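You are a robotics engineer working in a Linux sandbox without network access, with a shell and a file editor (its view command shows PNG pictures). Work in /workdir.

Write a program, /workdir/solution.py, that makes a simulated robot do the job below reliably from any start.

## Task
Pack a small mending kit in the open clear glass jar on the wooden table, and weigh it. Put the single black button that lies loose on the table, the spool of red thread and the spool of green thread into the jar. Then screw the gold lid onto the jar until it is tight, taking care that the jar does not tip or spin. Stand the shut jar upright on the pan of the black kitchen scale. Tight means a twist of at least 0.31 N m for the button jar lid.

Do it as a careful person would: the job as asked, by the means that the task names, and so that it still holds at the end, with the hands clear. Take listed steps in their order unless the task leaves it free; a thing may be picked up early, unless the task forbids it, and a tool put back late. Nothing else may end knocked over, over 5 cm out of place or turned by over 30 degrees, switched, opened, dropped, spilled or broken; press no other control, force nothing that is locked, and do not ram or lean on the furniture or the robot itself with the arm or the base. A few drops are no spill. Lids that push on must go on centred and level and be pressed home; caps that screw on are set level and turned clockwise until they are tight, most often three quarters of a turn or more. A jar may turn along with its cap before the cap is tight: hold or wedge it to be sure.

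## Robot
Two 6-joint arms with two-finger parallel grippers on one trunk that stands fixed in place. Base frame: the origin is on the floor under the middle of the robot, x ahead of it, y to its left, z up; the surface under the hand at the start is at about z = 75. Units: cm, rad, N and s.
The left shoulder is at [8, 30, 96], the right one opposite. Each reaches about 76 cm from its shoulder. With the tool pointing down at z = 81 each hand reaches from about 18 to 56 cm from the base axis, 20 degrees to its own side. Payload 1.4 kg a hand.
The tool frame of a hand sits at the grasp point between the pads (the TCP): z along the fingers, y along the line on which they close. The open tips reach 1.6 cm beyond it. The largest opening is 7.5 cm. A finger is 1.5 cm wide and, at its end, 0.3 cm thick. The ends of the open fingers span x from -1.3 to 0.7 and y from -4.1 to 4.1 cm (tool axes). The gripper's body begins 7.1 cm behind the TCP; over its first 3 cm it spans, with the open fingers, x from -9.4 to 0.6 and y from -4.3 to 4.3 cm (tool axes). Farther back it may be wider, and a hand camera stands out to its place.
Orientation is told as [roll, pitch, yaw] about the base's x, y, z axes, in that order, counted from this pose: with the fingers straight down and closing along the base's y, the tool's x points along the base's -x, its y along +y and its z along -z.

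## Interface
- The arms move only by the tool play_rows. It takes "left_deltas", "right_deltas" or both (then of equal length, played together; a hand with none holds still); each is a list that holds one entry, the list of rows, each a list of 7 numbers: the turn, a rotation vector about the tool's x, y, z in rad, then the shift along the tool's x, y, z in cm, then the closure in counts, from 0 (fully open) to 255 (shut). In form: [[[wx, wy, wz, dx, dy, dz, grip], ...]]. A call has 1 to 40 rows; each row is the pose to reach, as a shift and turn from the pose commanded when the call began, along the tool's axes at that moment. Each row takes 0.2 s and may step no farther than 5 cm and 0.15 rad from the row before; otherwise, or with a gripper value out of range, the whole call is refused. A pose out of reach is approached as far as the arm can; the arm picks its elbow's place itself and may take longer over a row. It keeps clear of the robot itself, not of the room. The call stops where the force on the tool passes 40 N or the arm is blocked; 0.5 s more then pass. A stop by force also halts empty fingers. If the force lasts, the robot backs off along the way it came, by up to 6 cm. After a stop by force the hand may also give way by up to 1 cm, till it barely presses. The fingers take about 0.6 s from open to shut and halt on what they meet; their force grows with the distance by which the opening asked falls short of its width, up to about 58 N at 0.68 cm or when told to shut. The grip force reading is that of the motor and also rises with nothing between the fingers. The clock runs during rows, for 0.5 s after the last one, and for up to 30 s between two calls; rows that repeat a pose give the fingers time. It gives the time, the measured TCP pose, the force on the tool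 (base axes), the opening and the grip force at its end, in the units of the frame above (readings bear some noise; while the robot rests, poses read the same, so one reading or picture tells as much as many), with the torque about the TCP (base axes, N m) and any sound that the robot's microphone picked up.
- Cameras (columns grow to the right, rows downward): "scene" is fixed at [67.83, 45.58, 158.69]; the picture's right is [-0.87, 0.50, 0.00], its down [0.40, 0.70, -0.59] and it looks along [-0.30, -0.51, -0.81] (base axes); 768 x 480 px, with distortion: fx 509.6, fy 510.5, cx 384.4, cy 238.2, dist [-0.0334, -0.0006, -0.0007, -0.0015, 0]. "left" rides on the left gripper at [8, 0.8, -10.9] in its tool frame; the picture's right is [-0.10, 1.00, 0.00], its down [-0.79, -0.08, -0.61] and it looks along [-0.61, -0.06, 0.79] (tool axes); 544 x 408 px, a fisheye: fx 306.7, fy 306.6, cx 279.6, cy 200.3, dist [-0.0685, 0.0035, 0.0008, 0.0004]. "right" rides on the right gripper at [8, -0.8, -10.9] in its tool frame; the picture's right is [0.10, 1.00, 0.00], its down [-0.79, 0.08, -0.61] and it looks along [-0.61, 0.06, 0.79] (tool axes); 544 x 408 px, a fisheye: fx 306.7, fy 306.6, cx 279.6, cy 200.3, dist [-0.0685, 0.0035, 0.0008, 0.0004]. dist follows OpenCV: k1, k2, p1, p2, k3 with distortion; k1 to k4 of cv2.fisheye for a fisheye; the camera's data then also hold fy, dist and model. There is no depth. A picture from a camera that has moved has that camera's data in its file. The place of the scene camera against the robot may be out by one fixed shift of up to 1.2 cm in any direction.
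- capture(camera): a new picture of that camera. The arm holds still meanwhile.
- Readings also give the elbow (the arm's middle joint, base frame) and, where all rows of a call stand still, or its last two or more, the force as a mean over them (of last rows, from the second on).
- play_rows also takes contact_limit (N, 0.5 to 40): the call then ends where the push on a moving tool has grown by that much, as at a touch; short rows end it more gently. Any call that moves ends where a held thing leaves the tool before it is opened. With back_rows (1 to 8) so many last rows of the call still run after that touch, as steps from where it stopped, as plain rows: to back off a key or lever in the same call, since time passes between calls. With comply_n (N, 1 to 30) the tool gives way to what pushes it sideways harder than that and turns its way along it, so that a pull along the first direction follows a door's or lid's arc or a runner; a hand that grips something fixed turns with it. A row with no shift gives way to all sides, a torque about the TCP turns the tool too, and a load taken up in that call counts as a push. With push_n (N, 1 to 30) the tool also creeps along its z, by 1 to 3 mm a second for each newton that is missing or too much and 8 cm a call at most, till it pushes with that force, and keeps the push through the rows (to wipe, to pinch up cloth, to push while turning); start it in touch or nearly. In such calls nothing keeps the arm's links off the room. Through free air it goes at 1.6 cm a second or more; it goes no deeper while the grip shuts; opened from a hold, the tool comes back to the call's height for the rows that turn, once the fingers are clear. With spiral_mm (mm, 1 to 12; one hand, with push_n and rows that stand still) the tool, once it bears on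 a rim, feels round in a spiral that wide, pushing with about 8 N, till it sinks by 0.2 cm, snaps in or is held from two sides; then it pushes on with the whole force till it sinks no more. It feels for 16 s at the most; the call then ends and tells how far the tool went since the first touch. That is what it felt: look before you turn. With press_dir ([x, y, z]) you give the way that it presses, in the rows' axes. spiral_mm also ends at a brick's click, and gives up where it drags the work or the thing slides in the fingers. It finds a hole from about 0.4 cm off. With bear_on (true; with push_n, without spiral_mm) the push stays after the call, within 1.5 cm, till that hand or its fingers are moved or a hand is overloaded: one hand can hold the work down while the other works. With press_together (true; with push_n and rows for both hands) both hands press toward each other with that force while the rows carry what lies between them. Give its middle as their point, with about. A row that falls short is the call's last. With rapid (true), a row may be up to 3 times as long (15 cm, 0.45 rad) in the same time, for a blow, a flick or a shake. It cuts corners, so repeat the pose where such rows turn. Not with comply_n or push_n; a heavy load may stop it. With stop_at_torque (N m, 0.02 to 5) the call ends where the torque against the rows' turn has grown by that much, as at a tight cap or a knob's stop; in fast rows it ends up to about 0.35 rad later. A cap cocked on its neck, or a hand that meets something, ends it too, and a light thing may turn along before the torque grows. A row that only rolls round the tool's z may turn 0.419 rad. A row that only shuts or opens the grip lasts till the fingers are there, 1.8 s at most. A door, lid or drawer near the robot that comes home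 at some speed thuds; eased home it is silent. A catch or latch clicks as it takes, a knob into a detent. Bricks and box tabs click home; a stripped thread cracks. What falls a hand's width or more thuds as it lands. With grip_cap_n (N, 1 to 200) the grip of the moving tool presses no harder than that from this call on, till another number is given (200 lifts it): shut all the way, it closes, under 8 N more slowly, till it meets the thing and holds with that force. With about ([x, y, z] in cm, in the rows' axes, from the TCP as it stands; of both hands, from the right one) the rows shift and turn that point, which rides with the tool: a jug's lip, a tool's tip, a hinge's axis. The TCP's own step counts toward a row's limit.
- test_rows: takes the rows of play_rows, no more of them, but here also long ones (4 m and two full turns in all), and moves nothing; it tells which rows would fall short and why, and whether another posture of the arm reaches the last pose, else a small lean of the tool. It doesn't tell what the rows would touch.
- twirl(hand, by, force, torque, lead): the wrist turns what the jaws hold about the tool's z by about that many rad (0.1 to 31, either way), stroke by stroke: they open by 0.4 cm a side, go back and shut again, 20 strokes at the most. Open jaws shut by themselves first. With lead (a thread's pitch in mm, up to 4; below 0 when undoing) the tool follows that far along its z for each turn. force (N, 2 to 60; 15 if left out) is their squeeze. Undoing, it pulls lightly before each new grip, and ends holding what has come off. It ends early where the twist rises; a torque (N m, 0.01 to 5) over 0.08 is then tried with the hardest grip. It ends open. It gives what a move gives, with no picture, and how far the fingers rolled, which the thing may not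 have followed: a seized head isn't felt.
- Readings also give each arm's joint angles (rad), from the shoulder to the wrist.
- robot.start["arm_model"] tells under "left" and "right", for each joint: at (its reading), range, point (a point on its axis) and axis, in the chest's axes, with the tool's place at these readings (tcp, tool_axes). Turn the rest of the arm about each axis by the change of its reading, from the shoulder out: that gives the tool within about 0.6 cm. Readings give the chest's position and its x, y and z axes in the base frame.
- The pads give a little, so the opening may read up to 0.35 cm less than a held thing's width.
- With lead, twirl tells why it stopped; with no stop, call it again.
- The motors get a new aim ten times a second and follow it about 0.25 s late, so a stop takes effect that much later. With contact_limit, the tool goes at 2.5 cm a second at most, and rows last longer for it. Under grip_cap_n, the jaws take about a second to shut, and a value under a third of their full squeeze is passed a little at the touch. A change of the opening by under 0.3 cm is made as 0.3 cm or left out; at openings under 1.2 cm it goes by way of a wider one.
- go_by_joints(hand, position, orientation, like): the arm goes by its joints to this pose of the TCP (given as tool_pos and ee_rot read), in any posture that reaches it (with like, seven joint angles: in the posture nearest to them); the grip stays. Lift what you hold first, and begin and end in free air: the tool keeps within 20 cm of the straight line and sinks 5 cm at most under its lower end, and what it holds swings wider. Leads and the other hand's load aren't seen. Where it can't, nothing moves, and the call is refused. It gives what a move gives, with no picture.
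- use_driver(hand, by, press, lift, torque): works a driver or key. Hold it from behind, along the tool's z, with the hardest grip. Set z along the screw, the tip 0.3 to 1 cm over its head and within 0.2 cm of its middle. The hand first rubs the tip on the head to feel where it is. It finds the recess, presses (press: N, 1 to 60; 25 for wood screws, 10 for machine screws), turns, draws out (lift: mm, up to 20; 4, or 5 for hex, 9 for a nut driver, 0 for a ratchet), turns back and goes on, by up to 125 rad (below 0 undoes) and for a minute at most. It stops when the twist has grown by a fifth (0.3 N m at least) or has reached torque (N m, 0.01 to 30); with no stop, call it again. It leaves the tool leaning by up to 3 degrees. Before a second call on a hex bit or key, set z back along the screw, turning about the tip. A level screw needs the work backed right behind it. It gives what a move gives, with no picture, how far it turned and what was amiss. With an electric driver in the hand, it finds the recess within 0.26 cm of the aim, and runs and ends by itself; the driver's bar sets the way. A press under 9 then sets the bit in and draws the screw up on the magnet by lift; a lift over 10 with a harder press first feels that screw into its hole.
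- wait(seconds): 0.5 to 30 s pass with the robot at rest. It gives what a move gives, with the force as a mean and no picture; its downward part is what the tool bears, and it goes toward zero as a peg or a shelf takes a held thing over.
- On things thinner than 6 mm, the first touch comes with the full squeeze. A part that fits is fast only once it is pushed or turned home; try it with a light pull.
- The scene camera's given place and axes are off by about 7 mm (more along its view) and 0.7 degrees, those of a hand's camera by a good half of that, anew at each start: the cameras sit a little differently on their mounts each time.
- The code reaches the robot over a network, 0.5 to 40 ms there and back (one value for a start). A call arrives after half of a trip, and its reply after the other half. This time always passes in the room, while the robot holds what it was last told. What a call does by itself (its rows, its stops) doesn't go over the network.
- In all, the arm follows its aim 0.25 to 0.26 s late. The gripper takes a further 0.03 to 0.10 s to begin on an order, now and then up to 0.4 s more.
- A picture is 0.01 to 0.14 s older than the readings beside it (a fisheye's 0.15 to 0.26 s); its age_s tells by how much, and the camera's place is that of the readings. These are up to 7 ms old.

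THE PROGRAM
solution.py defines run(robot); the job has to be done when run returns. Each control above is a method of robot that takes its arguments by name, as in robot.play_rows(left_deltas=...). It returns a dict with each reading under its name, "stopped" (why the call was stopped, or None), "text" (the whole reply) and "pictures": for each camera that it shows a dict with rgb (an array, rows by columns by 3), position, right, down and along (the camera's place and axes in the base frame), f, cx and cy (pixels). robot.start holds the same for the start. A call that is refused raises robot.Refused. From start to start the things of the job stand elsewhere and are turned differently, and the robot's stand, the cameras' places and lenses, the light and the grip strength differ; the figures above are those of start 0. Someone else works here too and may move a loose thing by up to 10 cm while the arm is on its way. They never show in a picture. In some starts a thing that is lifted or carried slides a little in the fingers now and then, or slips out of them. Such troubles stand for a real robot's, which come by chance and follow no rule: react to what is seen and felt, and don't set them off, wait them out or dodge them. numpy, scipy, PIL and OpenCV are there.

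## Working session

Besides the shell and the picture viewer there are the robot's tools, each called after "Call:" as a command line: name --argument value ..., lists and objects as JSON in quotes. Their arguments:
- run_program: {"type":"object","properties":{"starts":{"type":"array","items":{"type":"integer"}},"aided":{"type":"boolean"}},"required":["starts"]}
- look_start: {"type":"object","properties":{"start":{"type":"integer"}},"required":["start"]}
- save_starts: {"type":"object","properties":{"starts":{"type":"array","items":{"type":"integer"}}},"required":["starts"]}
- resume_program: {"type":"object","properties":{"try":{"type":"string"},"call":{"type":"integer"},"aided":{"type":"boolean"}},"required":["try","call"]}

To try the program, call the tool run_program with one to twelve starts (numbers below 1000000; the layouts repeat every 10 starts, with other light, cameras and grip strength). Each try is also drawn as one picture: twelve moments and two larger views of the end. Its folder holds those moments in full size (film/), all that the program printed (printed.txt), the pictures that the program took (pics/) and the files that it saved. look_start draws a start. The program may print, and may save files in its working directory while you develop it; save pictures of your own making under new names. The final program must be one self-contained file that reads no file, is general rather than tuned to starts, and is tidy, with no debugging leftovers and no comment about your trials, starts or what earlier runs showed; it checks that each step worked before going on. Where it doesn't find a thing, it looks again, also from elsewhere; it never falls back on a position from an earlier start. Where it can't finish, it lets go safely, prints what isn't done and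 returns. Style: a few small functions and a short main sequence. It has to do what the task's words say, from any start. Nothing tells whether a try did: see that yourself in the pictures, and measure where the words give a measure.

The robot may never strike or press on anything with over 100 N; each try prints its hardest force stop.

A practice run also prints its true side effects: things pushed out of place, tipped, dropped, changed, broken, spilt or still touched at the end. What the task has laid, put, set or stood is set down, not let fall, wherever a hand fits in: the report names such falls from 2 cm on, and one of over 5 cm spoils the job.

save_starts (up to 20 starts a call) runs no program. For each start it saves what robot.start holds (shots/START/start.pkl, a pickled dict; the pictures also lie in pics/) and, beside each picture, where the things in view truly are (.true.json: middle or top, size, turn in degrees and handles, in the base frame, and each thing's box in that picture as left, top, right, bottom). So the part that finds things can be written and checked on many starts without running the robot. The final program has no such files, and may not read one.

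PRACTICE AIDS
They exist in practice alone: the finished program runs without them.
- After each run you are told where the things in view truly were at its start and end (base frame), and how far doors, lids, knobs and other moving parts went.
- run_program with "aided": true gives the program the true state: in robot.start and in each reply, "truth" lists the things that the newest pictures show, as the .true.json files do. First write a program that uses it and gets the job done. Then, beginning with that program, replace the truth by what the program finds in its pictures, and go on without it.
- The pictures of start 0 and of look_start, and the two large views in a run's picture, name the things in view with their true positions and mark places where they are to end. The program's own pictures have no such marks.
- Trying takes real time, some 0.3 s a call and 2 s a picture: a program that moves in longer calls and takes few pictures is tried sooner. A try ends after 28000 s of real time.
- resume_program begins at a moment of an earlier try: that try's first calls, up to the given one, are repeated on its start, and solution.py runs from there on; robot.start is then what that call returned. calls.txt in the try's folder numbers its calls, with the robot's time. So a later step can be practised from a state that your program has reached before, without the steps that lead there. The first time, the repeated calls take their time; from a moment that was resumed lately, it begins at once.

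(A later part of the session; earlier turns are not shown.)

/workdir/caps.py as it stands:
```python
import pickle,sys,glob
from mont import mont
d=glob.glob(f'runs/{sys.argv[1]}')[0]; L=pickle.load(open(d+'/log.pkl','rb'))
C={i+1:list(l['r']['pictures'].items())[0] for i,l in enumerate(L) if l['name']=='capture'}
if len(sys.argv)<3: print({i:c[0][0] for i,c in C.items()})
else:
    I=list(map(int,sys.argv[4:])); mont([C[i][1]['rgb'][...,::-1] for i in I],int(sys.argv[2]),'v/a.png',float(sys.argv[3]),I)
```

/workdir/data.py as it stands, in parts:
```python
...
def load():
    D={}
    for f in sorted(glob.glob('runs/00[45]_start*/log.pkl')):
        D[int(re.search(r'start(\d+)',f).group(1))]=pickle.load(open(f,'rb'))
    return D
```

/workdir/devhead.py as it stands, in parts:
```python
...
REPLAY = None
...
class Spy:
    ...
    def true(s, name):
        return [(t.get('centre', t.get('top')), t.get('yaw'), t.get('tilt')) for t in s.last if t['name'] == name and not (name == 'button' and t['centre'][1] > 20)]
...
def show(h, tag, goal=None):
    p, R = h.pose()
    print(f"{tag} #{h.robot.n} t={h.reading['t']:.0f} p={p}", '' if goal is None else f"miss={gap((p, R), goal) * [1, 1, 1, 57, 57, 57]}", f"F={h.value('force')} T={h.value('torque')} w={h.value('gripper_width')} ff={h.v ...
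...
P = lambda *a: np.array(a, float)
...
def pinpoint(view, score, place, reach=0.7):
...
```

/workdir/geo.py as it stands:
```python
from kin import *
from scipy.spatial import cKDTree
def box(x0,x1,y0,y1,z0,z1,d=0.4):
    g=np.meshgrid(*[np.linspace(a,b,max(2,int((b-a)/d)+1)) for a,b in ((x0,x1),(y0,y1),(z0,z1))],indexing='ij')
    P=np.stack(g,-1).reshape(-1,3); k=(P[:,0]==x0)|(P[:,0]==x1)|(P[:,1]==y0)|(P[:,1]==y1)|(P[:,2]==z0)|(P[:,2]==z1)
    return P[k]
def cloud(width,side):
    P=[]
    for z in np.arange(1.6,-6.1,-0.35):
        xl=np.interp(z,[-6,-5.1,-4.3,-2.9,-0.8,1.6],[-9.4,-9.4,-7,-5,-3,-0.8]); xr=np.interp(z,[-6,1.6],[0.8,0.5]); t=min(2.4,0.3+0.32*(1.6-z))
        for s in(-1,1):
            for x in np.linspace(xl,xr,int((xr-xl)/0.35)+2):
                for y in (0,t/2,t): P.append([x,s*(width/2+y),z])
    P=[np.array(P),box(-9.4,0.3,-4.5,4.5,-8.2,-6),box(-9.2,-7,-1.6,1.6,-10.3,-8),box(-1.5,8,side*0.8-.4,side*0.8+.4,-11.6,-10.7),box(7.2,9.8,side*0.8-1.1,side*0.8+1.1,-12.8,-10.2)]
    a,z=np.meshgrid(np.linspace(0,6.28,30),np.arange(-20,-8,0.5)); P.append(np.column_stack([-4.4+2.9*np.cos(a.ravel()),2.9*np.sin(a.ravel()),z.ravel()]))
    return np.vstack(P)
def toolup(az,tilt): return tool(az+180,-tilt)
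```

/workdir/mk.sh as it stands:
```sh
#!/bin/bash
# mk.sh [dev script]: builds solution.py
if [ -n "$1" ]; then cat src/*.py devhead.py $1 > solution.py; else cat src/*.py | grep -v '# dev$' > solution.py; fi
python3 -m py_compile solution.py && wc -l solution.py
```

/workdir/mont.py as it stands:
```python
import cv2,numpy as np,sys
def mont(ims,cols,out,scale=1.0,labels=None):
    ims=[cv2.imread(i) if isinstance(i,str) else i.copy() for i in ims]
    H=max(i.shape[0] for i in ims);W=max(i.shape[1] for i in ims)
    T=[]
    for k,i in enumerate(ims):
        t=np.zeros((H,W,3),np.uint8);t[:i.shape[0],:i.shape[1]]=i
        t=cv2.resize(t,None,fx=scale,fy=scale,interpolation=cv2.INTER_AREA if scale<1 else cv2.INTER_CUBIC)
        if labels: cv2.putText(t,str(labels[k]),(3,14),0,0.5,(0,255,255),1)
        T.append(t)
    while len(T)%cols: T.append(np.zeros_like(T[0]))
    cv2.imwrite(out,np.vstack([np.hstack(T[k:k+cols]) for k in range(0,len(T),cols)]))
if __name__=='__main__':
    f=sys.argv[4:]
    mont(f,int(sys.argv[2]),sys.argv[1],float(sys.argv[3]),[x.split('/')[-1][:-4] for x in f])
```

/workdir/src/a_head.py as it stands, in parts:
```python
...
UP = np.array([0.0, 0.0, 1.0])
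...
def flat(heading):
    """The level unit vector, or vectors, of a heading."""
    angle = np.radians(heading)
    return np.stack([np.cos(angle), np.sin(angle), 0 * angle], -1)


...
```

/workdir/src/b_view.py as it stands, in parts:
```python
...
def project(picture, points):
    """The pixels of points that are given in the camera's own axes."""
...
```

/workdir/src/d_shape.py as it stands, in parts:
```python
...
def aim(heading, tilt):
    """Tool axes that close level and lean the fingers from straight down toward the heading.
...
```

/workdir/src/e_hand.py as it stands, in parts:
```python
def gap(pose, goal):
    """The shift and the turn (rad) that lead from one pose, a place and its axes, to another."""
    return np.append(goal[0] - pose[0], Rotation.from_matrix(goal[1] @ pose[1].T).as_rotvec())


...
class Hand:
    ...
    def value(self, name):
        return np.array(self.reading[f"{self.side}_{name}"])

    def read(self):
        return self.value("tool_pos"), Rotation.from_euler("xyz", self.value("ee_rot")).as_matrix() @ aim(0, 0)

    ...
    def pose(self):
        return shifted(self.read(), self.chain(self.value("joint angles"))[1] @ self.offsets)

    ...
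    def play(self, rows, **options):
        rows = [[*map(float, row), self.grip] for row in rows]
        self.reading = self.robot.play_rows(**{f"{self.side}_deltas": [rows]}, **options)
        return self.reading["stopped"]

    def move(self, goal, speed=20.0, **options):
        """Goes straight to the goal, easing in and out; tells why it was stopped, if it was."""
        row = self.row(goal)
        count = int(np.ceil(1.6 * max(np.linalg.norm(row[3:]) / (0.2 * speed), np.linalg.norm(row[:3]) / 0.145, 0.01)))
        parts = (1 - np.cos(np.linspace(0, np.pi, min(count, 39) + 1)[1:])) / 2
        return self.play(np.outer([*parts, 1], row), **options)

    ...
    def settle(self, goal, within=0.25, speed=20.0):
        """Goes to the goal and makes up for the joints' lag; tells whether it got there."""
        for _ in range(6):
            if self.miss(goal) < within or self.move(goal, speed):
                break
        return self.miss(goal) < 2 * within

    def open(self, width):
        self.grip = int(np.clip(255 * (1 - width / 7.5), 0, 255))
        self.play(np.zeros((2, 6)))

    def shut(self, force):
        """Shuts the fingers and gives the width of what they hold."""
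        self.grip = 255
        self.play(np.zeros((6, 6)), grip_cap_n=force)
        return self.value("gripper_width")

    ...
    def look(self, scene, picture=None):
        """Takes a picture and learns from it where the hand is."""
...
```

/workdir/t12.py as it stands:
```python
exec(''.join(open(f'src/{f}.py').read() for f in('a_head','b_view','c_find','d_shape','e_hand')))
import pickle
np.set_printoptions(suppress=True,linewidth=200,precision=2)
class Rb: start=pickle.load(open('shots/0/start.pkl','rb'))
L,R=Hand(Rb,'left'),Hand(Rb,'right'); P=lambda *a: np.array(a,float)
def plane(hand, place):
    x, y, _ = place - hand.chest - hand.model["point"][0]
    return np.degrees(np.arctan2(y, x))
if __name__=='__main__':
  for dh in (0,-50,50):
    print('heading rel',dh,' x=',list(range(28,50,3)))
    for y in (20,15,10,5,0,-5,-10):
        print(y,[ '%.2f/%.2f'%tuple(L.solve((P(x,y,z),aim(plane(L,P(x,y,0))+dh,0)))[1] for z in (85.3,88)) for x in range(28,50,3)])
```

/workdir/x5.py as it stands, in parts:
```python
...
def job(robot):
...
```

Call:
resume_program --try "009_start6" --call 59 --aided true

```text
start 6: the program ran to its end; ended at 120 s after 65 calls; force stops 0; side effects: button jar is still touched; button jar/cap is still touched; picture: runs/010_start6/film.png
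truly, at the start (base frame, cm): button middle [31.7, -18.6, 75.2], turned -17.0 degrees; button jar middle [37.0, 4.4, 79.9], turned 114.0 degrees; thread spool middle [33.1, -7.2, 77.1], turned 119.0 degrees; thread spool middle [43.6, -24.5, 77.1], turned -92.0 degrees; kitchen scale pan top [69.8, 14.8, 76.8], turned -96.0 degrees; button jar lid middle [41.0, 20.0, 75.7], turned -180.0 degrees; button middle [53.7, 34.0, 76.6], turned 116.0 degrees; button middle [53.7, 34.0, 75.9], turned 180.0 degrees; button middle [54.3, 32.9, 76.2], turned -69.0 degrees; button dish middle [55.0, 34.0, 77.1], turned -180.0 degrees; button middle [54.3, 35.1, 76.2], turned 5.0 degrees; button middle [55.7, 32.9, 76.6], turned 42.0 degrees; blank card middle [55.0, -28.0, 75.0], turned -102.0 degrees; button middle [55.7, 35.1, 76.6], turned 79.0 degrees; button middle [56.3, 34.0, 76.2], turned -32.0 degrees; glue stick middle [57.0, -40.0, 79.8], turned -180.0 degrees
truly, at the end (base frame, cm): button middle [31.7, -18.6, 75.2], turned -17.0 degrees; button jar middle [36.7, 4.9, 79.9], turned 115.0 degrees; thread spool middle [33.1, -7.2, 77.1], turned 119.0 degrees; thread spool middle [43.6, -24.5, 77.1], turned -92.0 degrees; kitchen scale pan top [69.8, 14.8, 76.8], turned -96.0 degrees; button jar lid middle [37.1, 4.3, 85.6], turned 134.0 degrees; blank card middle [57.4, 1.0, 75.0], turned -96.0 degrees; kitchen scale tare button middle [58.9, 10.4, 76.9], slid to -0.0 (shut 0.0, open 0.2); blank card middle [56.2, -13.5, 75.0], turned -71.0 degrees; kitchen scale middle [68.0, 15.0, 75.9], turned -96.0 degrees; button middle [54.3, 32.9, 76.2], turned -69.0 degrees; button middle [53.7, 34.0, 76.6], turned 116.0 degrees; button middle [55.7, 32.9, 76.6],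 turned 42.0 degrees; button middle [53.7, 34.0, 75.9], turned 180.0 degrees; button dish middle [55.0, 34.0, 77.1], turned -180.0 degrees; button middle [54.3, 35.1, 76.2], turned 5.0 degrees
truly, parts that move: kitchen scale tare button slides from 0 (shut) to 2 (open) mm: -0 at the start, -0 to -0 on the way, -0 at the end
lid seen 0.61 [38.36  4.4  86.48] off [-0.01  0.06  0.01] to aim [ 0.05 -0.06  0.03] [([37.1, 4.5, 86.0], 133.0, 1)] [([37.2, 4.5, 79.9], 115.0, 0)]
over #59 t=62 p=[38.17  4.53 87.01] miss=[ 0.05 -0.06  0.03 -0.05 -0.    0.07] F=[-2.3  2.1  0.4] T=[-0.04  0.   -0.05] w=6.01 ff=33.5
a (0, 0) 0
  dz 0.45: dev fwd/side/up [-0.01  0.    0.2 ] pitch 0.2 Fz 1.4 true [ 0.09  0.04 86.2 ] tilt 0,0
  dz 0.15: dev fwd/side/up [-0.09 -0.04 -0.05] pitch -0.3 Fz 2.4 true [ 0.   0.  85.7] tilt 1,0
  dz -0.15: dev fwd/side/up [-0.   -0.03  0.05] pitch -0.3 Fz 1.4 true [ 0.   0.  85.4] tilt 1,0
  dz -0.5: dev fwd/side/up [ 0.03  0.02 -0.04] pitch 0.1 Fz 1.3 true [ 0.09  0.04 85.  ] tilt 1,0
  dz -0.8: dev fwd/side/up [ 0.01  0.01 -0.02] pitch -0.1 Fz 1.5 true [ 0.   0.  84.7] tilt 0,0
b (-0.25, 0) 0
  dz 0.45: dev fwd/side/up [-0.02 -0.01 -0.04] pitch -0.2 Fz 1.1 true [ 0.27 -0.09 86.  ] tilt 0,0
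  dz 0.15: dev fwd/side/up [0.03 0.04 0.12] pitch -0.2 Fz 2.3 true [ 0.27 -0.09 85.8 ] tilt 0,0
  dz -0.15: dev fwd/side/up [ 0.18 -0.08  0.18] pitch 0.4 Fz 2.2 true [ 0.45 -0.22 85.6 ] tilt 1,0
  dz -0.5: dev fwd/side/up [ 0.33 -0.21  0.54] pitch 1.3 Fz 4.1 true [ 0.67 -0.22 85.6 ] tilt 1,0
  dz -0.8: dev fwd/side/up [ 0.37 -0.19  0.78] pitch 1.5 Fz 6.4 true [ 0.72 -0.31 85.6 ] tilt 1,0
c (-0.35, 0) 7
  dz 0.45: dev fwd/side/up [-0.   -0.02  0.03] pitch -0.0 Fz 2.3 true [ 0.27 -0.09 86.1 ] tilt 7,0
  dz 0.15: dev fwd/side/up [ 0.1  -0.05  0.11] pitch 0.2 Fz 2.1 true [ 0.31 -0.18 85.9 ] tilt 7,0
  dz -0.15: dev fwd/side/up [0.2  0.03 0.34] pitch 0.6 Fz 4.6 true [ 0.31 -0.18 85.9 ] tilt 6,0
  dz -0.5: dev fwd/side/up [ 0.14 -0.09  0.6 ] pitch 0.9 Fz 5.9 true [ 0.4  -0.13 85.8 ] tilt 5,0
  dz -0.8: dev fwd/side/up [ 0.64 -0.27  0.61] pitch 2.1 Fz 5.4 true [ 0.89 -0.45 85.6 ] tilt 1,0
d (-0.35, 0.2) 7
  dz 0.45: dev fwd/side/up [ 0.01  0.03 -0.  ] pitch -0.3 Fz 1.7 true [ 0.27  0.13 86.1 ] tilt 2,0
  dz 0.15: dev fwd/side/up [0.03 0.03 0.07] pitch 0.1 Fz 1.8 true [ 0.31  0.04 85.9 ] tilt 1,0
  dz -0.15: dev fwd/side/up [-0.04  0.02  0.06] pitch 0.1 Fz 2.1 true [ 0.27  0.13 85.6 ] tilt 1,0
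  dz -0.5: dev fwd/side/up [ 0.28 -0.1   0.37] pitch 0.9 Fz 3.7 true [ 0.58 -0.05 85.5 ] tilt 1,0
  dz -0.8: dev fwd/side/up [ 0.37 -0.09  0.64] pitch 1.2 Fz 4.5 true [ 0.72 -0.09 85.6 ] tilt 0,0
```

```bash
cd /workdir && (echo "REPLAY = ('009_start6', 59)"; cat x4a.py; cat <<'EOF'
    side = np.cross(UP, u); j0 = P(37.2, 4.5, 79.9)
    def state():
        robot.capture(camera='right'); l, jj = robot.true('button jar lid')[0], robot.true('button jar')[0]; return l, jj, np.array(l[0]) - jj[0]
    def trial(err, tilted):
        L.move((L.pose()[0] + 1.8 * UP, L.pose()[1]), 5); l, jj, d = state(); c = seat + jj[0] - j0; o = []
        plan = [(1.4, -.3, 6), (1.0, -.3, 6), (.6, -.3, 6), (.25, -.3, 6), (-.05, -.3, 6), (-.3, -.05, 6), (-.55, 0.05, 3), (-.85, 0, 0)]
        for dz, f, pitch in plan:
            A = aim(hl, 42 + pitch * tilted); g = (c + dz * UP - (f * tilted + err[0]) * u + err[1] * side - A @ held, A)
            if dz > 1: L.settle(g, 0.15, 5)
            else: L.move(g, 3)
            if dz in (0.25, -0.3, -0.85):
                m = gap(g, L.pose()); l, jj, d = state()
                o.append(f'dev{P(-m[:3] @ u, m[:3] @ side, m[2])} true{P(-d @ u, d @ side, l[0][2])} {l[2]}')
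        print(err, tilted, *o, jj[0][:2])
    for e, t in (((0, 0), 1), ((-.2, 0), 1), ((0, .2), 1), ((0, -.3), 1), ((.2, 0), 1), ((-.15, 0), 0), ((0, .15), 0), ((.15, 0), 0)): trial(e, t)
EOF
) > x5.py; ./mk.sh x5.py
```

```text
601 solution.py
```

Call:
resume_program --try "009_start6" --call 59 --aided true

```text
start 6: the program ran to its end; ended at 174 s after 128 calls; force stops 0; side effects: button jar is still touched; button jar/cap is still touched; picture: runs/011_start6/film.png
truly, at the start (base frame, cm): button middle [31.7, -18.6, 75.2], turned -17.0 degrees; button jar middle [37.0, 4.4, 79.9], turned 114.0 degrees; thread spool middle [33.1, -7.2, 77.1], turned 119.0 degrees; thread spool middle [43.6, -24.5, 77.1], turned -92.0 degrees; kitchen scale pan top [69.8, 14.8, 76.8], turned -96.0 degrees; button jar lid middle [41.0, 20.0, 75.7], turned -180.0 degrees; button middle [53.7, 34.0, 76.6], turned 116.0 degrees; button middle [53.7, 34.0, 75.9], turned 180.0 degrees; button middle [54.3, 32.9, 76.2], turned -69.0 degrees; button dish middle [55.0, 34.0, 77.1], turned -180.0 degrees; button middle [54.3, 35.1, 76.2], turned 5.0 degrees; button middle [55.7, 32.9, 76.6], turned 42.0 degrees; blank card middle [55.0, -28.0, 75.0], turned -102.0 degrees; button middle [55.7, 35.1, 76.6], turned 79.0 degrees; button middle [56.3, 34.0, 76.2], turned -32.0 degrees; glue stick middle [57.0, -40.0, 79.8], turned -180.0 degrees
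truly, at the end (base frame, cm): button middle [31.7, -18.6, 75.2], turned -17.0 degrees; button jar middle [37.0, 4.7, 79.9], turned 115.0 degrees; thread spool middle [33.1, -7.2, 77.1], turned 119.0 degrees; thread spool middle [43.6, -24.5, 77.1], turned -92.0 degrees; kitchen scale pan top [69.8, 14.8, 76.8], turned -96.0 degrees; button jar lid middle [37.1, 4.2, 85.5], turned 133.0 degrees; blank card middle [57.4, 1.0, 75.0], turned -96.0 degrees; kitchen scale tare button middle [58.9, 10.4, 76.9], slid to -0.0 (shut 0.0, open 0.2); blank card middle [56.2, -13.5, 75.0], turned -71.0 degrees; kitchen scale middle [68.0, 15.0, 75.9], turned -96.0 degrees; button middle [54.3, 32.9, 76.2], turned -69.0 degrees; button middle [55.7, 32.9, 76.6], turned 42.0 degrees; button middle [53.7, 34.0, 76.6], turned 116.0 degrees; button dish middle [55.0, 34.0, 77.1], turned -180.0 degrees; button middle [56.3, 34.0, 76.2], turned -32.0 degrees; button middle [54.3, 35.1, 76.2], turned 5.0 degrees
truly, parts that move: kitchen scale tare button slides from 0 (shut) to 2 (open) mm: -0 at the start, -0 to -0 on the way, -0 at the end
lid seen 0.61 [38.36  4.4  86.48] off [-0.01  0.06  0.01] to aim [ 0.05 -0.06  0.03] [([37.1, 4.5, 86.0], 133.0, 1)] [([37.2, 4.5, 79.9], 115.0, 0)]
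over #59 t=62 p=[38.17  4.53 87.01] miss=[ 0.05 -0.06  0.03 -0.05 -0.    0.07] F=[-2.3  2.1  0.4] T=[-0.04  0.   -0.05] w=6.01 ff=33.5
(0, 0) 1 dev[0.08 0.   0.1 ] true[-0.09  0.18 86.  ] 6 dev[-0.19  0.08  0.3 ] true[-0.09  0.18 85.7 ] 6 dev[ 0.11 -0.07 -0.01] true[ 0.09  0.04 84.7 ] 0 [37.3, 4.5]
(-0.2, 0) 1 dev[ 0.04 -0.03 -0.02] true[-0.22  0.   86.1 ] 7 dev[-0.16  0.02 -0.16] true[-0.13  0.04 85.4 ] 7 dev[0.09 0.03 0.1 ] true[ 0.  0. 85.] 1 [37.0, 4.8]
(0, 0.2) 1 dev[-0.09  0.08 -0.16] true[-0.31  0.4  85.7 ] 7 dev[-0.01  0.    0.33] true[-0.13  0.27 85.7 ] 7 dev[ 0.34 -0.22 -0.07] true[ 0.   0.  84.7] 0 [37.2, 4.5]
(0, -0.3) 1 dev[0.04 0.04 0.02] true[ 0.04 -0.31 85.9 ] 6 dev[ 0.01 -0.04  0.39] true[ 0.09 -0.4  85.8 ] 5 dev[ 0.82 -0.32  0.77] true[ 1.03 -0.72 85.6 ] 2 [36.9, 4.8]
(0.2, 0) 1 dev[ 0.12 -0.02  0.02] true[ 0.09  0.04 85.9 ] 2 dev[-0.19  0.03 -0.21] true[-0.04  0.09 85.1 ] 1 dev[-0.12  0.02  0.18] true[ 0.09  0.04 84.9 ] 4 [36.9, 4.8]
(-0.15, 0) 0 dev[-0.03  0.1  -0.03] true[-0.13  0.27 85.8 ] 4 dev[ 0.07 -0.15 -0.17] true[ 0.   0.  85.1] 4 dev[ 0.1  -0.08  0.2 ] true[ 0.   0.  84.9] 4 [36.9, 4.8]
(0, 0.15) 0 dev[ 0.08 -0.11  0.04] true[ 0.13  0.18 85.9 ] 4 dev[ 0.13 -0.    0.28] true[ 0.13  0.18 85.5 ] 4 dev[ 0.32 -0.12  0.65] true[ 0.18  0.09 85.4 ] 3 [37.0, 4.7]
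(0.15, 0) 0 dev[-0.09 -0.01 -0.1 ] true[ 0.09  0.04 85.7 ] 5 dev[0.15 0.02 0.21] true[ 0.31  0.04 85.5 ] 4 dev[ 0.33 -0.07  0.69] true[ 0.49  0.13 85.5 ] 3 [37.0, 4.7]
```

```bash
cd /workdir
(echo "REPLAY = ('009_start6', 59)"; cat x4a.py; cat <<'EOF'
    side = np.cross(UP, u)
    plan = [(1.4, -.45, 7), (1.0, -.45, 7), (.6, -.45, 7), (.25, -.45, 7), (-.05, -.45, 7), (-.2, -.15, 7), (-.4, .1, 6), (-.65, 0.05, 3), (-.85, 0, 0)]
    for dz, f, pitch in plan:
        A = aim(hl, 42 + pitch); g = (seat + dz * UP - f * u - A @ held, A)
        L.settle(g, 0.15, 5) if dz > 1 else L.move(g, 3)
    def seen(top):
        R.reading = L.reading; v = R.look(scene); s, top = pinpoint(v, rim_score, top); print('  ', s, top - ring, robot.true('button jar lid'), robot.true('button jar')); return top
    top = seen(seat - 0.85 * UP)
    L.open(7.5); top = seen(top)
    for k in range(7):
        A = aim(hl + 32, 70); g = (top - 0.7 * flat(hl + 32) - 0.0 * UP, A)
        L.settle(g, 0.15, 8); show(L, 'grip', g)
        L.shut(25); pos, ax = L.pose(); p0 = (pos, ax); local = (top - pos) @ ax
        for part in range(4):
            n = 4; rows = np.outer(np.minimum(np.arange(1, n + 1), n) / n * np.radians(16), [*(-UP @ ax), 0, 0, 0])
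            stopped = L.play(rows, about=list(local), stop_at_torque=0.8); pos, ax = L.pose()
            print('  stroke', np.degrees(gap(p0, L.pose())[3:]), 'dev', pos + ax @ local - top, 'F', L.value('force'), 'T', L.value('torque'), 'RT', L.reading['right_torque'])
            if stopped: break
        L.open(7.3); top = seen(top)
        if stopped: break
EOF
) > x5.py; ./mk.sh x5.py
```

```text
606 solution.py
```

Call:
resume_program --try "009_start6" --call 59 --aided true

```text
start 6: the program ran to its end; ended at 162 s after 66 calls; force stops 0; side effects: button jar is still touched; picture: runs/012_start6/film.png
truly, at the start (base frame, cm): button middle [31.7, -18.6, 75.2], turned -17.0 degrees; button jar middle [37.0, 4.4, 79.9], turned 114.0 degrees; thread spool middle [33.1, -7.2, 77.1], turned 119.0 degrees; thread spool middle [43.6, -24.5, 77.1], turned -92.0 degrees; kitchen scale pan top [69.8, 14.8, 76.8], turned -96.0 degrees; button jar lid middle [41.0, 20.0, 75.7], turned -180.0 degrees; button middle [53.7, 34.0, 76.6], turned 116.0 degrees; button middle [53.7, 34.0, 75.9], turned 180.0 degrees; button middle [54.3, 32.9, 76.2], turned -69.0 degrees; button dish middle [55.0, 34.0, 77.1], turned -180.0 degrees; button middle [54.3, 35.1, 76.2], turned 5.0 degrees; button middle [55.7, 32.9, 76.6], turned 42.0 degrees; blank card middle [55.0, -28.0, 75.0], turned -102.0 degrees; button middle [55.7, 35.1, 76.6], turned 79.0 degrees; button middle [56.3, 34.0, 76.2], turned -32.0 degrees; glue stick middle [57.0, -40.0, 79.8], turned -180.0 degrees
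truly, at the end (base frame, cm): button middle [31.7, -18.6, 75.2], turned -17.0 degrees; button jar middle [37.5, 3.8, 80.1], turned 114.0 degrees; thread spool middle [33.1, -7.2, 77.1], turned 119.0 degrees; thread spool middle [43.6, -24.5, 77.1], turned -92.0 degrees; kitchen scale pan top [69.8, 14.8, 76.8], turned -96.0 degrees; button jar lid middle [37.6, 3.4, 84.6], turned -137.0 degrees; blank card middle [57.4, 1.0, 75.0], turned -96.0 degrees; kitchen scale tare button middle [58.9, 10.4, 76.9], slid to -0.0 (shut 0.0, open 0.2); blank card middle [56.2, -13.5, 75.0], turned -71.0 degrees; button middle [54.3, 32.9, 76.2], turned -69.0 degrees; button middle [53.7, 34.0, 76.6], turned 116.0 degrees; button middle [55.7, 32.9, 76.6], turned 42.0 degrees; kitchen scale middle [68.0, 15.0, 75.9], turned -96.0 degrees; button dish middle [55.0, 34.0, 77.1], turned -180.0 degrees; button middle [54.3, 35.1, 76.2], turned 5.0 degrees; button middle [56.3, 34.0, 76.2], turned -32.0 degrees
truly, parts that move: kitchen scale tare button slides from 0 (shut) to 2 (open) mm: -0 at the start, -0 to -0 on the way, -0 at the end
.55] dev [0.21 0.38 0.06] F [-2.6 -3.1 -1.3] T [0.09 0.   0.14] RT [-0.07, -0.05, -0.08]
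   0.74 [-0.36  0.52  2.12] [([36.8, 5.0, 84.6], 7.0, 0)] [([36.8, 5.0, 79.9], 115.0, 0)]
grip #98 t=119 p=[37.36  5.29 84.99] miss=[ 0.08 -0.06  0.05 -0.09 -0.06 -0.17] F=[-1.2  0.3  1.4] T=[ 0.01  0.08 -0.02] w=7.36 ff=0.1
  stroke [  0.47   0.36 -14.97] dev [0.2  0.02 0.01] F [ 0.  -1.9 -0.1] T [-0.06 -0.06  0.15] RT [-0.12, -0.05, -0.09]
  stroke [  1.69   0.7  -30.99] dev [ 0.3   0.17 -0.01] F [-2.3  0.4  0.3] T [-0.05  0.    0.04] RT [-0.03, 0.04, -0.05]
  stroke [  2.8    0.98 -46.62] dev [0.29 0.3  0.09] F [-1.  -1.5  1.8] T [0.15 0.04 0.15] RT [-0.02, 0.02, -0.02]
  stroke [  3.93   0.45 -63.14] dev [0.4  0.32 0.02] F [-3.3 -3.9  0.9] T [0.01 0.01 0.16] RT [-0.09, -0.05, -0.08]
   0.74 [-0.37  0.54  2.1 ] [([36.8, 5.1, 84.5], -56.0, 1)] [([36.8, 5.1, 79.9], 115.0, 1)]
grip #108 t=134 p=[37.43  5.32 85.08] miss=[ 0.01 -0.07 -0.07  0.05  0.05 -0.35] F=[-1.8  2.2  2.2] T=[0.01 0.04 0.03] w=7.33 ff=0.2
  stroke [  0.38   0.14 -14.99] dev [ 0.28  0.03 -0.  ] F [-0.8 -2.   0.3] T [-0.11 -0.15  0.18] RT [-0.05, -0.03, -0.07]
  stroke [  1.41   0.6  -30.59] dev [ 0.27  0.21 -0.02] F [-1.1 -2.4  0.3] T [-0.07 -0.15  0.1 ] RT [0.01, -0.01, -0.04]
  stroke [  2.69   0.67 -46.31] dev [0.34 0.28 0.11] F [-1.7 -2.  -1.5] T [-0.04 -0.06  0.18] RT [0.01, 0.06, -0.1]
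  stroke [  3.51   0.63 -62.59] dev [0.54 0.32 0.07] F [-4.  -3.7 -2.1] T [-0.1  -0.01  0.36] RT [-0.04, -0.14, -0.32]
   0.75 [-0.3   0.57  1.99] [([36.8, 5.1, 84.4], -120.0, 0)] [([36.9, 5.1, 79.9], 115.0, 0)]
grip #118 t=149 p=[37.58  5.29 84.89] miss=[-0.08 -0.01  0.01  0.56  0.14 -0.01] F=[0.  2.2 2. ] T=[-0.02  0.1  -0.04] w=7.35 ff=0.1
  stroke [  0.35   0.61 -14.02] dev [0.22 0.17 0.01] F [ 0.2 -2.8 -0.6] T [-0.09 -0.07  0.34] RT [-0.06, 0.04, -0.32]
  stroke [  1.1    1.66 -28.71] dev [0.32 0.49 0.01] F [-0.1 -0.8  0.2] T [-0.11  0.23  0.56] RT [0.11, 0.06, -0.62]
  stroke [  3.34   1.5  -46.02] dev [0.26 0.77 0.04] F [-2.3  0.7  0.3] T [-0.01 -0.02 -0.01] RT [0.08, -0.04, 0.02]
  ! 123 play_rows stopped in row 4 (left hand): the held thing left the tool; the commanded pose is now the measured one ['stopped in row 4 (left hand): the held thing left the tool; the commanded pose is now the measured one']
  stroke [  5.63   0.37 -60.01] dev [1.47 1.79 0.44] F [0.7 1.6 0. ] T [-0.02 -0.02 -0.05] RT [0.1, -0.04, 0.02]
   0.19 [-0.06 -1.25  2.69] [([37.6, 3.4, 84.6], -137.0, 6)] [([37.5, 3.8, 80.1], 114.0, 6)]
```

```bash
cd /workdir && sed -n 3,22p runs/012_start6/printed.txt | cut -c1-200; python3 caps.py '012*'; python3 caps.py '012*' 3 0.8 73 75 85 115 125 2>&1 | tail -1
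```

```text
   0.71 [ 0.07 -0.01  2.26] [([37.2, 4.5, 84.7], 133.0, 0)] [([37.2, 4.5, 79.9], 114.0, 0)]
   0.72 [ 0.06 -0.04  2.29] [([37.2, 4.5, 84.7], 133.0, 0)] [([37.2, 4.5, 79.9], 114.0, 0)]
grip #79 t=91 p=[37.75  4.67 85.26] miss=[ 0.12  0.   -0.06  0.06 -0.19  0.19] F=[-0.8 -0.1 -1.5] T=[-0.04 -0.05  0.08] w=7.5 ff=0.0
  stroke [  0.34   0.42 -15.29] dev [ 0.15  0.2  -0.02] F [-0.8 -2.  -0.2] T [-0.06 -0.12  0.09] RT [0.02, 0.05, -0.04]
  stroke [  1.67   1.01 -30.78] dev [ 0.14  0.43 -0.06] F [-0.1 -1.2 -0.6] T [-0.06 -0.11  0.08] RT [0.06, 0.0, -0.06]
  stroke [  2.89   1.43 -46.66] dev [0.18 0.54 0.02] F [-3.7 -2.3 -0.5] T [-0.02 -0.05  0.15] RT [-0.02, 0.01, -0.09]
  stroke [  4.07   1.18 -62.64] dev [0.27 0.53 0.03] F [-4.5 -2.  -1. ] T [0.   0.03 0.15] RT [0.0, 0.01, -0.13]
   0.75 [-0.29  0.44  2.23] [([36.9, 5.0, 84.6], 71.0, 0)] [([36.9, 5.0, 79.9], 115.0, 0)]
grip #88 t=104 p=[37.57  5.16 85.23] miss=[-0.05 -0.01 -0.09  0.17 -0.05 -0.09] F=[0.7 0.1 4.1] T=[ 0.03  0.03 -0.03] w=7.33 ff=0.0
  stroke [  0.2   -0.17 -15.08] dev [0.05 0.12 0.01] F [ 1.3 -2.2 -1.3] T [-0.15 -0.14  0.12] RT [-0.04, -0.05, -0.08]
  stroke [  1.42   0.38 -30.85] dev [0.04 0.34 0.01] F [-0.7 -2.6 -0.4] T [-0.04 -0.13  0.11] RT [-0.01, -0.01, -0.09]
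  stroke [  2.58   0.63 -46.5 ] dev [0.1  0.44 0.12] F [-2.3 -2.6 -0.9] T [-0.08 -0.04  0.15] RT [-0.01, 0.05, -0.08]
  stroke [  3.34   0.39 -62.55] dev [0.21 0.38 0.06] F [-2.6 -3.1 -1.3] T [0.09 0.   0.14] RT [-0.07, -0.05, -0.08]
   0.74 [-0.36  0.52  2.12] [([36.8, 5.0, 84.6], 7.0, 0)] [([36.8, 5.0, 79.9], 115.0, 0)]
grip #98 t=119 p=[37.36  5.29 84.99] miss=[ 0.08 -0.06  0.05 -0.09 -0.06 -0.17] F=[-1.2  0.3  1.4] T=[ 0.01  0.08 -0.02] w=7.36 ff=0.1
  stroke [  0.47   0.36 -14.97] dev [0.2  0.02 0.01] F [ 0.  -1.9 -0.1] T [-0.06 -0.06  0.15] RT [-0.12, -0.05, -0.09]
  stroke [  1.69   0.7  -30.99] dev [ 0.3   0.17 -0.01] F [-2.3  0.4  0.3] T [-0.05  0.    0.04] RT [-0.03, 0.04, -0.05]
  stroke [  2.8    0.98 -46.62] dev [0.29 0.3  0.09] F [-1.  -1.5  1.8] T [0.15 0.04 0.15] RT [-0.02, 0.02, -0.02]
  stroke [  3.93   0.45 -63.14] dev [0.4  0.32 0.02] F [-3.3 -3.9  0.9] T [0.01 0.01 0.16] RT [-0.09, -0.05, -0.08]
   0.74 [-0.37  0.54  2.1 ] [([36.8, 5.1, 84.5], -56.0, 1)] [([36.8, 5.1, 79.9], 115.0, 1)]
{3: 's', 5: 'l', 7: 'l', 8: 'l', 11: 'r', 13: 'r', 14: 'r', 16: 'r', 18: 'r', 20: 'r', 27: 'r', 29: 'r', 31: 'l', 34: 'l', 36: 'l', 39: 'l', 56: 'r', 59: 'r', 72: 'r', 74: 'r', 86: 'r', 95: 'r', 105: 'r', 115: 'r', 125: 'r'}
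KeyError: 73
```

```bash
cd /workdir && python3 caps.py '012*' 3 0.8 72 74 86 105 115 125
```

```text
(no output)
```

View /workdir/v/a.png

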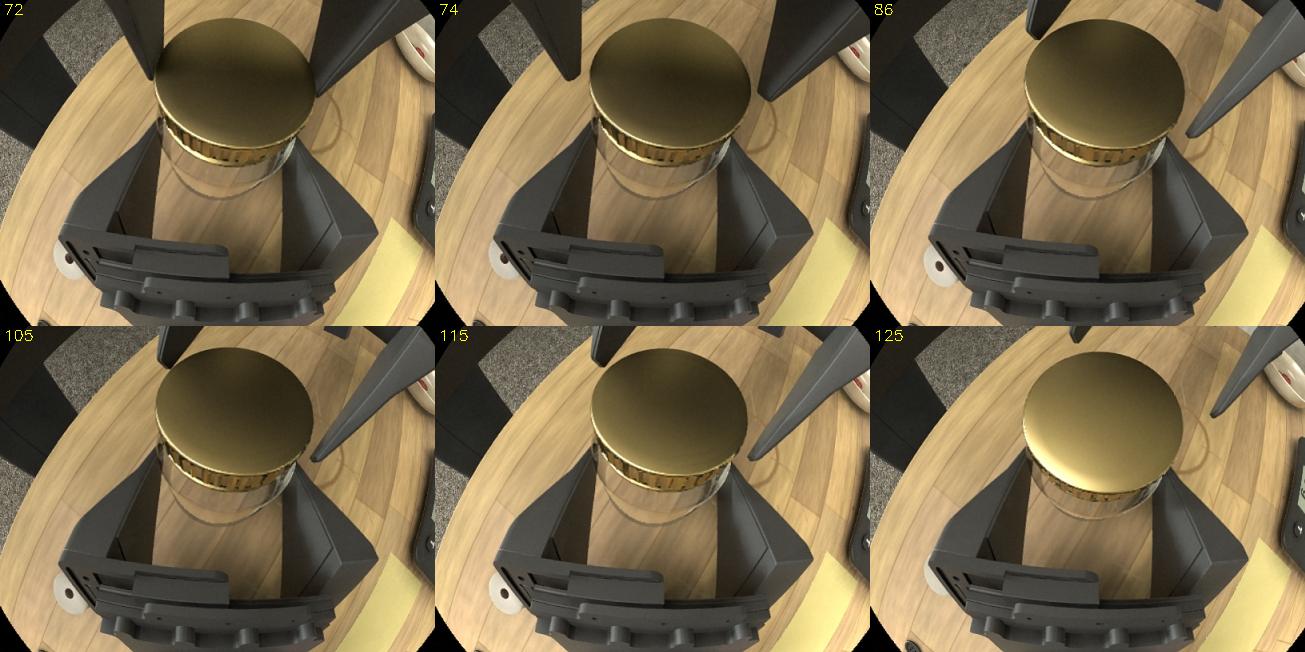

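```bash
cd /workdir
cat > off.py <<'EOF'
# offline replay: python3 off.py RUN script.py ; hook(tag, **vars) may be defined in the script
import sys,os,pickle
run_=sys.argv[1]; src=''.join(open('/workdir/src/'+f).read() for f in sorted(os.listdir('/workdir/src')) if f.endswith('.py') and f[0]<=os.environ.get('UPTO','z'))+open('/workdir/devhead.py').read()+open(sys.argv[2]).read()
exec(compile(src,'all','exec'))
from mont import mont
n=len(pickle.load(open(f'/workdir/runs/{run_}/log.pkl','rb'))); REPLAY=(run_,n)
class Dead:
    start=None; Refused=ValueError
os.chdir('/tmp'); S=Spy(Dead()); sys.stdout=S.out; OV=[]
try: job(S)
except AttributeError as e: print('end',e)
if OV: mont(OV,3,'/workdir/v/a.png',0.8)
EOF
cat >> devhead.py <<'EOF'
OV = []
def overlay(v, H):
    im = v.picture['rgb'][..., ::-1].copy(); pos, ax = H.pose(); w = H.value('gripper_width') / 2
    for s in (-1, 1):
        pts = np.array([[0.7, s * w, -2], [0.5, s * w, 1.6], [-0.8, s * w, 1.6], [-3, s * w, -0.8]]) @ ax.T + pos
        cv2.polylines(im, [(project(v.picture, (pts - v.position) @ v.axes) * 8).astype(np.int32)], False, (0, 255, 0), 1, cv2.LINE_AA, 3)
    OV.append(im)
EOF
sed 's/R.reading = L.reading; v = R.look(scene); s, top/R.reading = L.reading; v = R.look(scene); overlay(v, L); s, top/' x5.py > x5o.py; python3 off.py 012_start6 x5o.py | tail -1
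```

```text
   0.19 [-0.06 -1.25  2.69] [([37.6, 3.4, 84.6], -137.0, 6)] [([37.5, 3.8, 80.1], 114.0, 6)]
```

View /workdir/v/a.png

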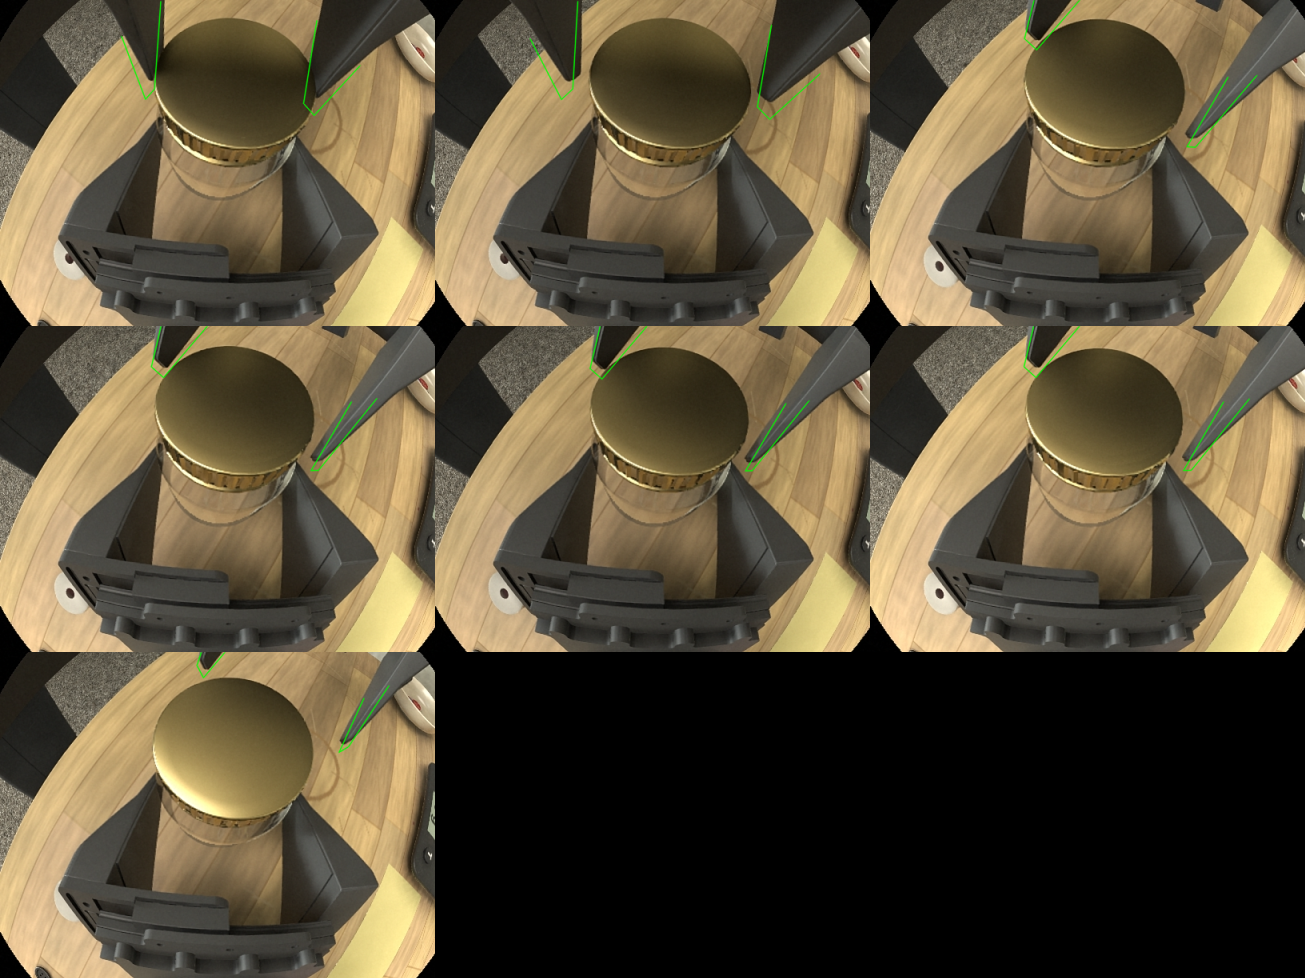

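```bash
cd /workdir && cat > t14.py <<'EOF'
from t12 import *
from scipy.spatial import cKDTree
def up(h,t): return aim(h+180,-t)
from geo import cloud
CR,CL=cloud(7.1,-1),cloud(7.0,1)
for tr,z,sh in((50,79.8,1.0),(53,80.2,1.0),(56,80.7,1.0),(59,81.2,1.0)):
    P_R=CR@up(180,tr).T+P(sh,0,z); o=[]
    for t,zl,s,dh in ((45,85.8,.7,0),(45,87.5,.7,0),(52,86.5,1.1,0),(70,84.6,0,0),(70,84.6,0,-30),(70,84.6,0,30),(70,84.6,.3,30),(65,84.7,0,30),(75,84.5,0,30)):
        o.append('%.1f'%cKDTree(CL@aim(dh,t).T+P(0,0,zl)-s*flat(dh)).query(P_R)[0].min())
    print(tr,'table %.1f'%(P_R[:,2].min()-75),*o)
EOF
python3 t14.py
(echo "REPLAY = ('012_start6', 74)"; python3 - <<'EOF'
x=open('/workdir/x5.py').read(); x=x[x.index('\n')+1:x.index("    for k in range(7):")]
print(x)
EOF
cat <<'EOF'
    pos, ax = L.pose(); L.offsets[7:10] += ax @ (held - P(-0.38, 0, 0.86)); print('fix', ax @ (held - P(-0.38, 0, 0.86)))
    base = np.array(L.reading['right_torque'])
    done = False
    for k in range(8):
        at = lambda dh: (top - 0.5 * UP, aim(hl + dh, 70))
        L.settle(at(30), 0.15, 8); show(L, 'grip', at(30))
        L.shut(200); o = []
        for dh in np.arange(20, -31, -10):
            stopped = L.move(at(dh), 8); m = gap(at(dh), L.pose()); tw = base[2] - L.reading['right_torque'][2]
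            o.append(f"{m[:3]} {tw:.2f}/{L.value('torque')[2]:.2f}")
            if tw > 0.25: robot.capture(camera='right'); o.append(str(robot.true('button jar lid')[0][1] - robot.true('button jar')[0][1]))
            if stopped or tw > 1.8: done = True; break
        print('  ', *o)
        L.open(7.2); top = seen(top)
        if done or k > 5: break
EOF
) > x6.py; ./mk.sh x6.py
```

```text
50 table 1.0 2.0 2.3 3.2 2.0 1.3 1.3 1.3 1.3 1.3
53 table 0.9 2.3 2.8 3.8 1.9 1.2 1.2 1.2 1.2 1.2
56 table 0.9 2.7 3.3 3.7 1.6 1.0 1.0 1.1 1.0 1.0
59 table 0.9 2.5 3.8 3.3 1.2 0.8 0.8 0.8 0.9 0.8
618 solution.py
```

Call:
resume_program --try "012_start6" --call 74 --aided true

```text
start 6: the program ran to its end; ended at 186 s after 77 calls; force stops 0; side effects: button jar is still touched; picture: runs/013_start6/film.png
truly, at the start (base frame, cm): button middle [31.7, -18.6, 75.2], turned -17.0 degrees; button jar middle [37.0, 4.4, 79.9], turned 114.0 degrees; thread spool middle [33.1, -7.2, 77.1], turned 119.0 degrees; thread spool middle [43.6, -24.5, 77.1], turned -92.0 degrees; kitchen scale pan top [69.8, 14.8, 76.8], turned -96.0 degrees; button jar lid middle [41.0, 20.0, 75.7], turned -180.0 degrees; button middle [53.7, 34.0, 76.6], turned 116.0 degrees; button middle [53.7, 34.0, 75.9], turned 180.0 degrees; button middle [54.3, 32.9, 76.2], turned -69.0 degrees; button dish middle [55.0, 34.0, 77.1], turned -180.0 degrees; button middle [54.3, 35.1, 76.2], turned 5.0 degrees; button middle [55.7, 32.9, 76.6], turned 42.0 degrees; blank card middle [55.0, -28.0, 75.0], turned -102.0 degrees; button middle [55.7, 35.1, 76.6], turned 79.0 degrees; button middle [56.3, 34.0, 76.2], turned -32.0 degrees; glue stick middle [57.0, -40.0, 79.8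], turned -180.0 degrees
truly, at the end (base frame, cm): button middle [31.7, -18.6, 75.2], turned -17.0 degrees; button jar middle [36.8, 6.8, 79.9], turned 68.0 degrees; thread spool middle [33.1, -7.2, 77.1], turned 119.0 degrees; thread spool middle [43.6, -24.5, 77.1], turned -92.0 degrees; kitchen scale pan top [69.8, 14.8, 76.8], turned -96.0 degrees; button jar lid middle [36.8, 6.8, 84.4], turned 177.0 degrees; blank card middle [57.4, 1.0, 75.0], turned -96.0 degrees; kitchen scale tare button middle [58.9, 10.4, 76.9], slid to -0.0 (shut 0.0, open 0.2); blank card middle [56.2, -13.5, 75.0], turned -71.0 degrees; kitchen scale middle [68.0, 15.0, 75.9], turned -96.0 degrees; button middle [54.3, 32.9, 76.2], turned -69.0 degrees; button middle [53.7, 34.0, 76.6], turned 116.0 degrees; button middle [55.7, 32.9, 76.6], turned 42.0 degrees; button dish middle [55.0, 34.0, 77.1], turned -180.0 degrees; blank card middle [55.0, -28.0, 75.0], turned -102.0 degrees; button middle [54.3, 35.1, 76.2], turned 5.0 degrees
truly, parts that move: kitchen scale tare button slides from 0 (shut) to 2 (open) mm: -0 at the start, -0 to -0 on the way, -0 at the end
.7 -2.9] T=[ 0.04  0.02 -0.04] w=7.5 ff=0.1
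   [0.04 0.14 0.11] 0.09/0.11 [0.01 0.18 0.08] 0.12/0.15 [0.02 0.12 0.05] 0.10/0.16 [0.03 0.01 0.01] 0.04/0.12 [ 0.11 -0.04 -0.02] 0.08/0.14 [ 0.07 -0.06 -0.05] 0.03/0.08
   0.77 [ 0.13 -0.14  2.27] [([37.3, 4.4, 84.7], 74.0, 1)] [([37.3, 4.5, 79.9], 114.0, 1)]
grip #90 t=114 p=[38.51  4.23 84.7 ] miss=[ 0.02 -0.02 -0.01  0.   -0.18  0.03] F=[ 0.6  0.4 -2.5] T=[-0.02 -0.04  0.  ] w=7.22 ff=0.0
   [0.1  0.14 0.01] 0.10/0.09 [ 0.03  0.21 -0.01] 0.10/0.08 [ 0.01  0.08 -0.02] 0.04/0.12 [ 0.03  0.07 -0.05] 0.05/0.13 [ 0.06  0.02 -0.08] 0.04/0.14 [ 0.03 -0.05 -0.09] 0.12/0.14
   0.74 [ 0.15 -0.19  2.22] [([37.3, 4.4, 84.6], 15.0, 1)] [([37.3, 4.4, 80.0], 114.0, 1)]
grip #103 t=130 p=[38.53  4.2  84.51] miss=[ 0.02 -0.05  0.13 -0.1  -0.08  0.17] F=[ 0.   0.2 -1.4] T=[0.   0.03 0.01] w=7.16 ff=0.1
   [ 0.07  0.15 -0.08] 0.09/0.09 [ 0.01  0.2  -0.09] 0.11/0.11 [-0.07  0.14 -0.08] 0.11/0.10 [-0.06  0.12 -0.18] 0.05/0.10 [ 0.03  0.05 -0.18] 0.07/0.15 [-0.02  0.06 -0.17] 0.06/0.14
   0.69 [ 0.08 -0.2   2.2 ] [([37.2, 4.4, 84.6], -45.0, 2)] [([37.2, 4.5, 80.0], 114.0, 2)]
grip #114 t=145 p=[38.47  4.11 84.55] miss=[ 0.02  0.04  0.06 -0.12  0.   -0.28] F=[ 0.6  0.4 -3.9] T=[-0.03 -0.08 -0.08] w=7.24 ff=0.0
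   [ 0.06  0.14 -0.06] 0.05/0.08 [-0.09  0.18 -0.11] 0.06/0.14 [-0.08  0.13 -0.11] 0.05/0.10 [ 0.03  0.05 -0.17] 0.06/0.08 [-0.01  0.02 -0.15] 0.12/0.19 [-0.03  0.05 -0.14] 0.11/0.15
   0.67 [ 0.04 -0.2   2.17] [([37.2, 4.4, 84.5], -104.0, 2)] [([37.1, 4.5, 80.0], 114.0, 2)]
grip #126 t=161 p=[38.47  4.13 84.68] miss=[-0.02  0.01 -0.1   0.16  0.29 -0.16] F=[ 2.1 -2.  -2.4] T=[ 0.   -0.05 -0.01] w=7.22 ff=0.0
   [0.   0.21 0.02] 0.12/0.12 [ 0.07  0.26 -0.02] 0.35/0.41 -237.0 [ 0.2   0.16 -0.01] 0.60/0.64 -246.0 [ 0.3   0.19 -0.03] 0.57/0.65 -251.0 [ 0.72  0.18 -0.  ] 1.02/1.12 -251.0 [ 0.26  0.49 -0.05] 0.40/0.57 -251.0
   0.44 [-0.39  1.17  1.53] [([36.8, 5.6, 84.5], -164.0, 3)] [([37.0, 5.7, 80.0], 87.0, 3)]
grip #145 t=180 p=[38.    5.51 84.07] miss=[ 0.01  0.   -0.13 -0.08  0.22  0.13] F=[-0.3 -0.1 -1.7] T=[-0.04  0.04  0.01] w=7.19 ff=0.1
  ! 149 play_rows stopped in row 4 (right hand): the held thing left the tool; the commanded pose is now the measured one ['stopped in row 4 (right hand): the held thing left the tool; the commanded pose is now the measured one']
   [0.24 0.31 0.06] 0.52/0.58 -251.0 [ 0.07  0.51 -0.05] 0.04/-0.03
   0.42 [-0.32  2.31  1.71] [([36.8, 6.8, 84.4], 177.0, 0)] [([36.8, 6.8, 79.9], 68.0, 0)]
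```

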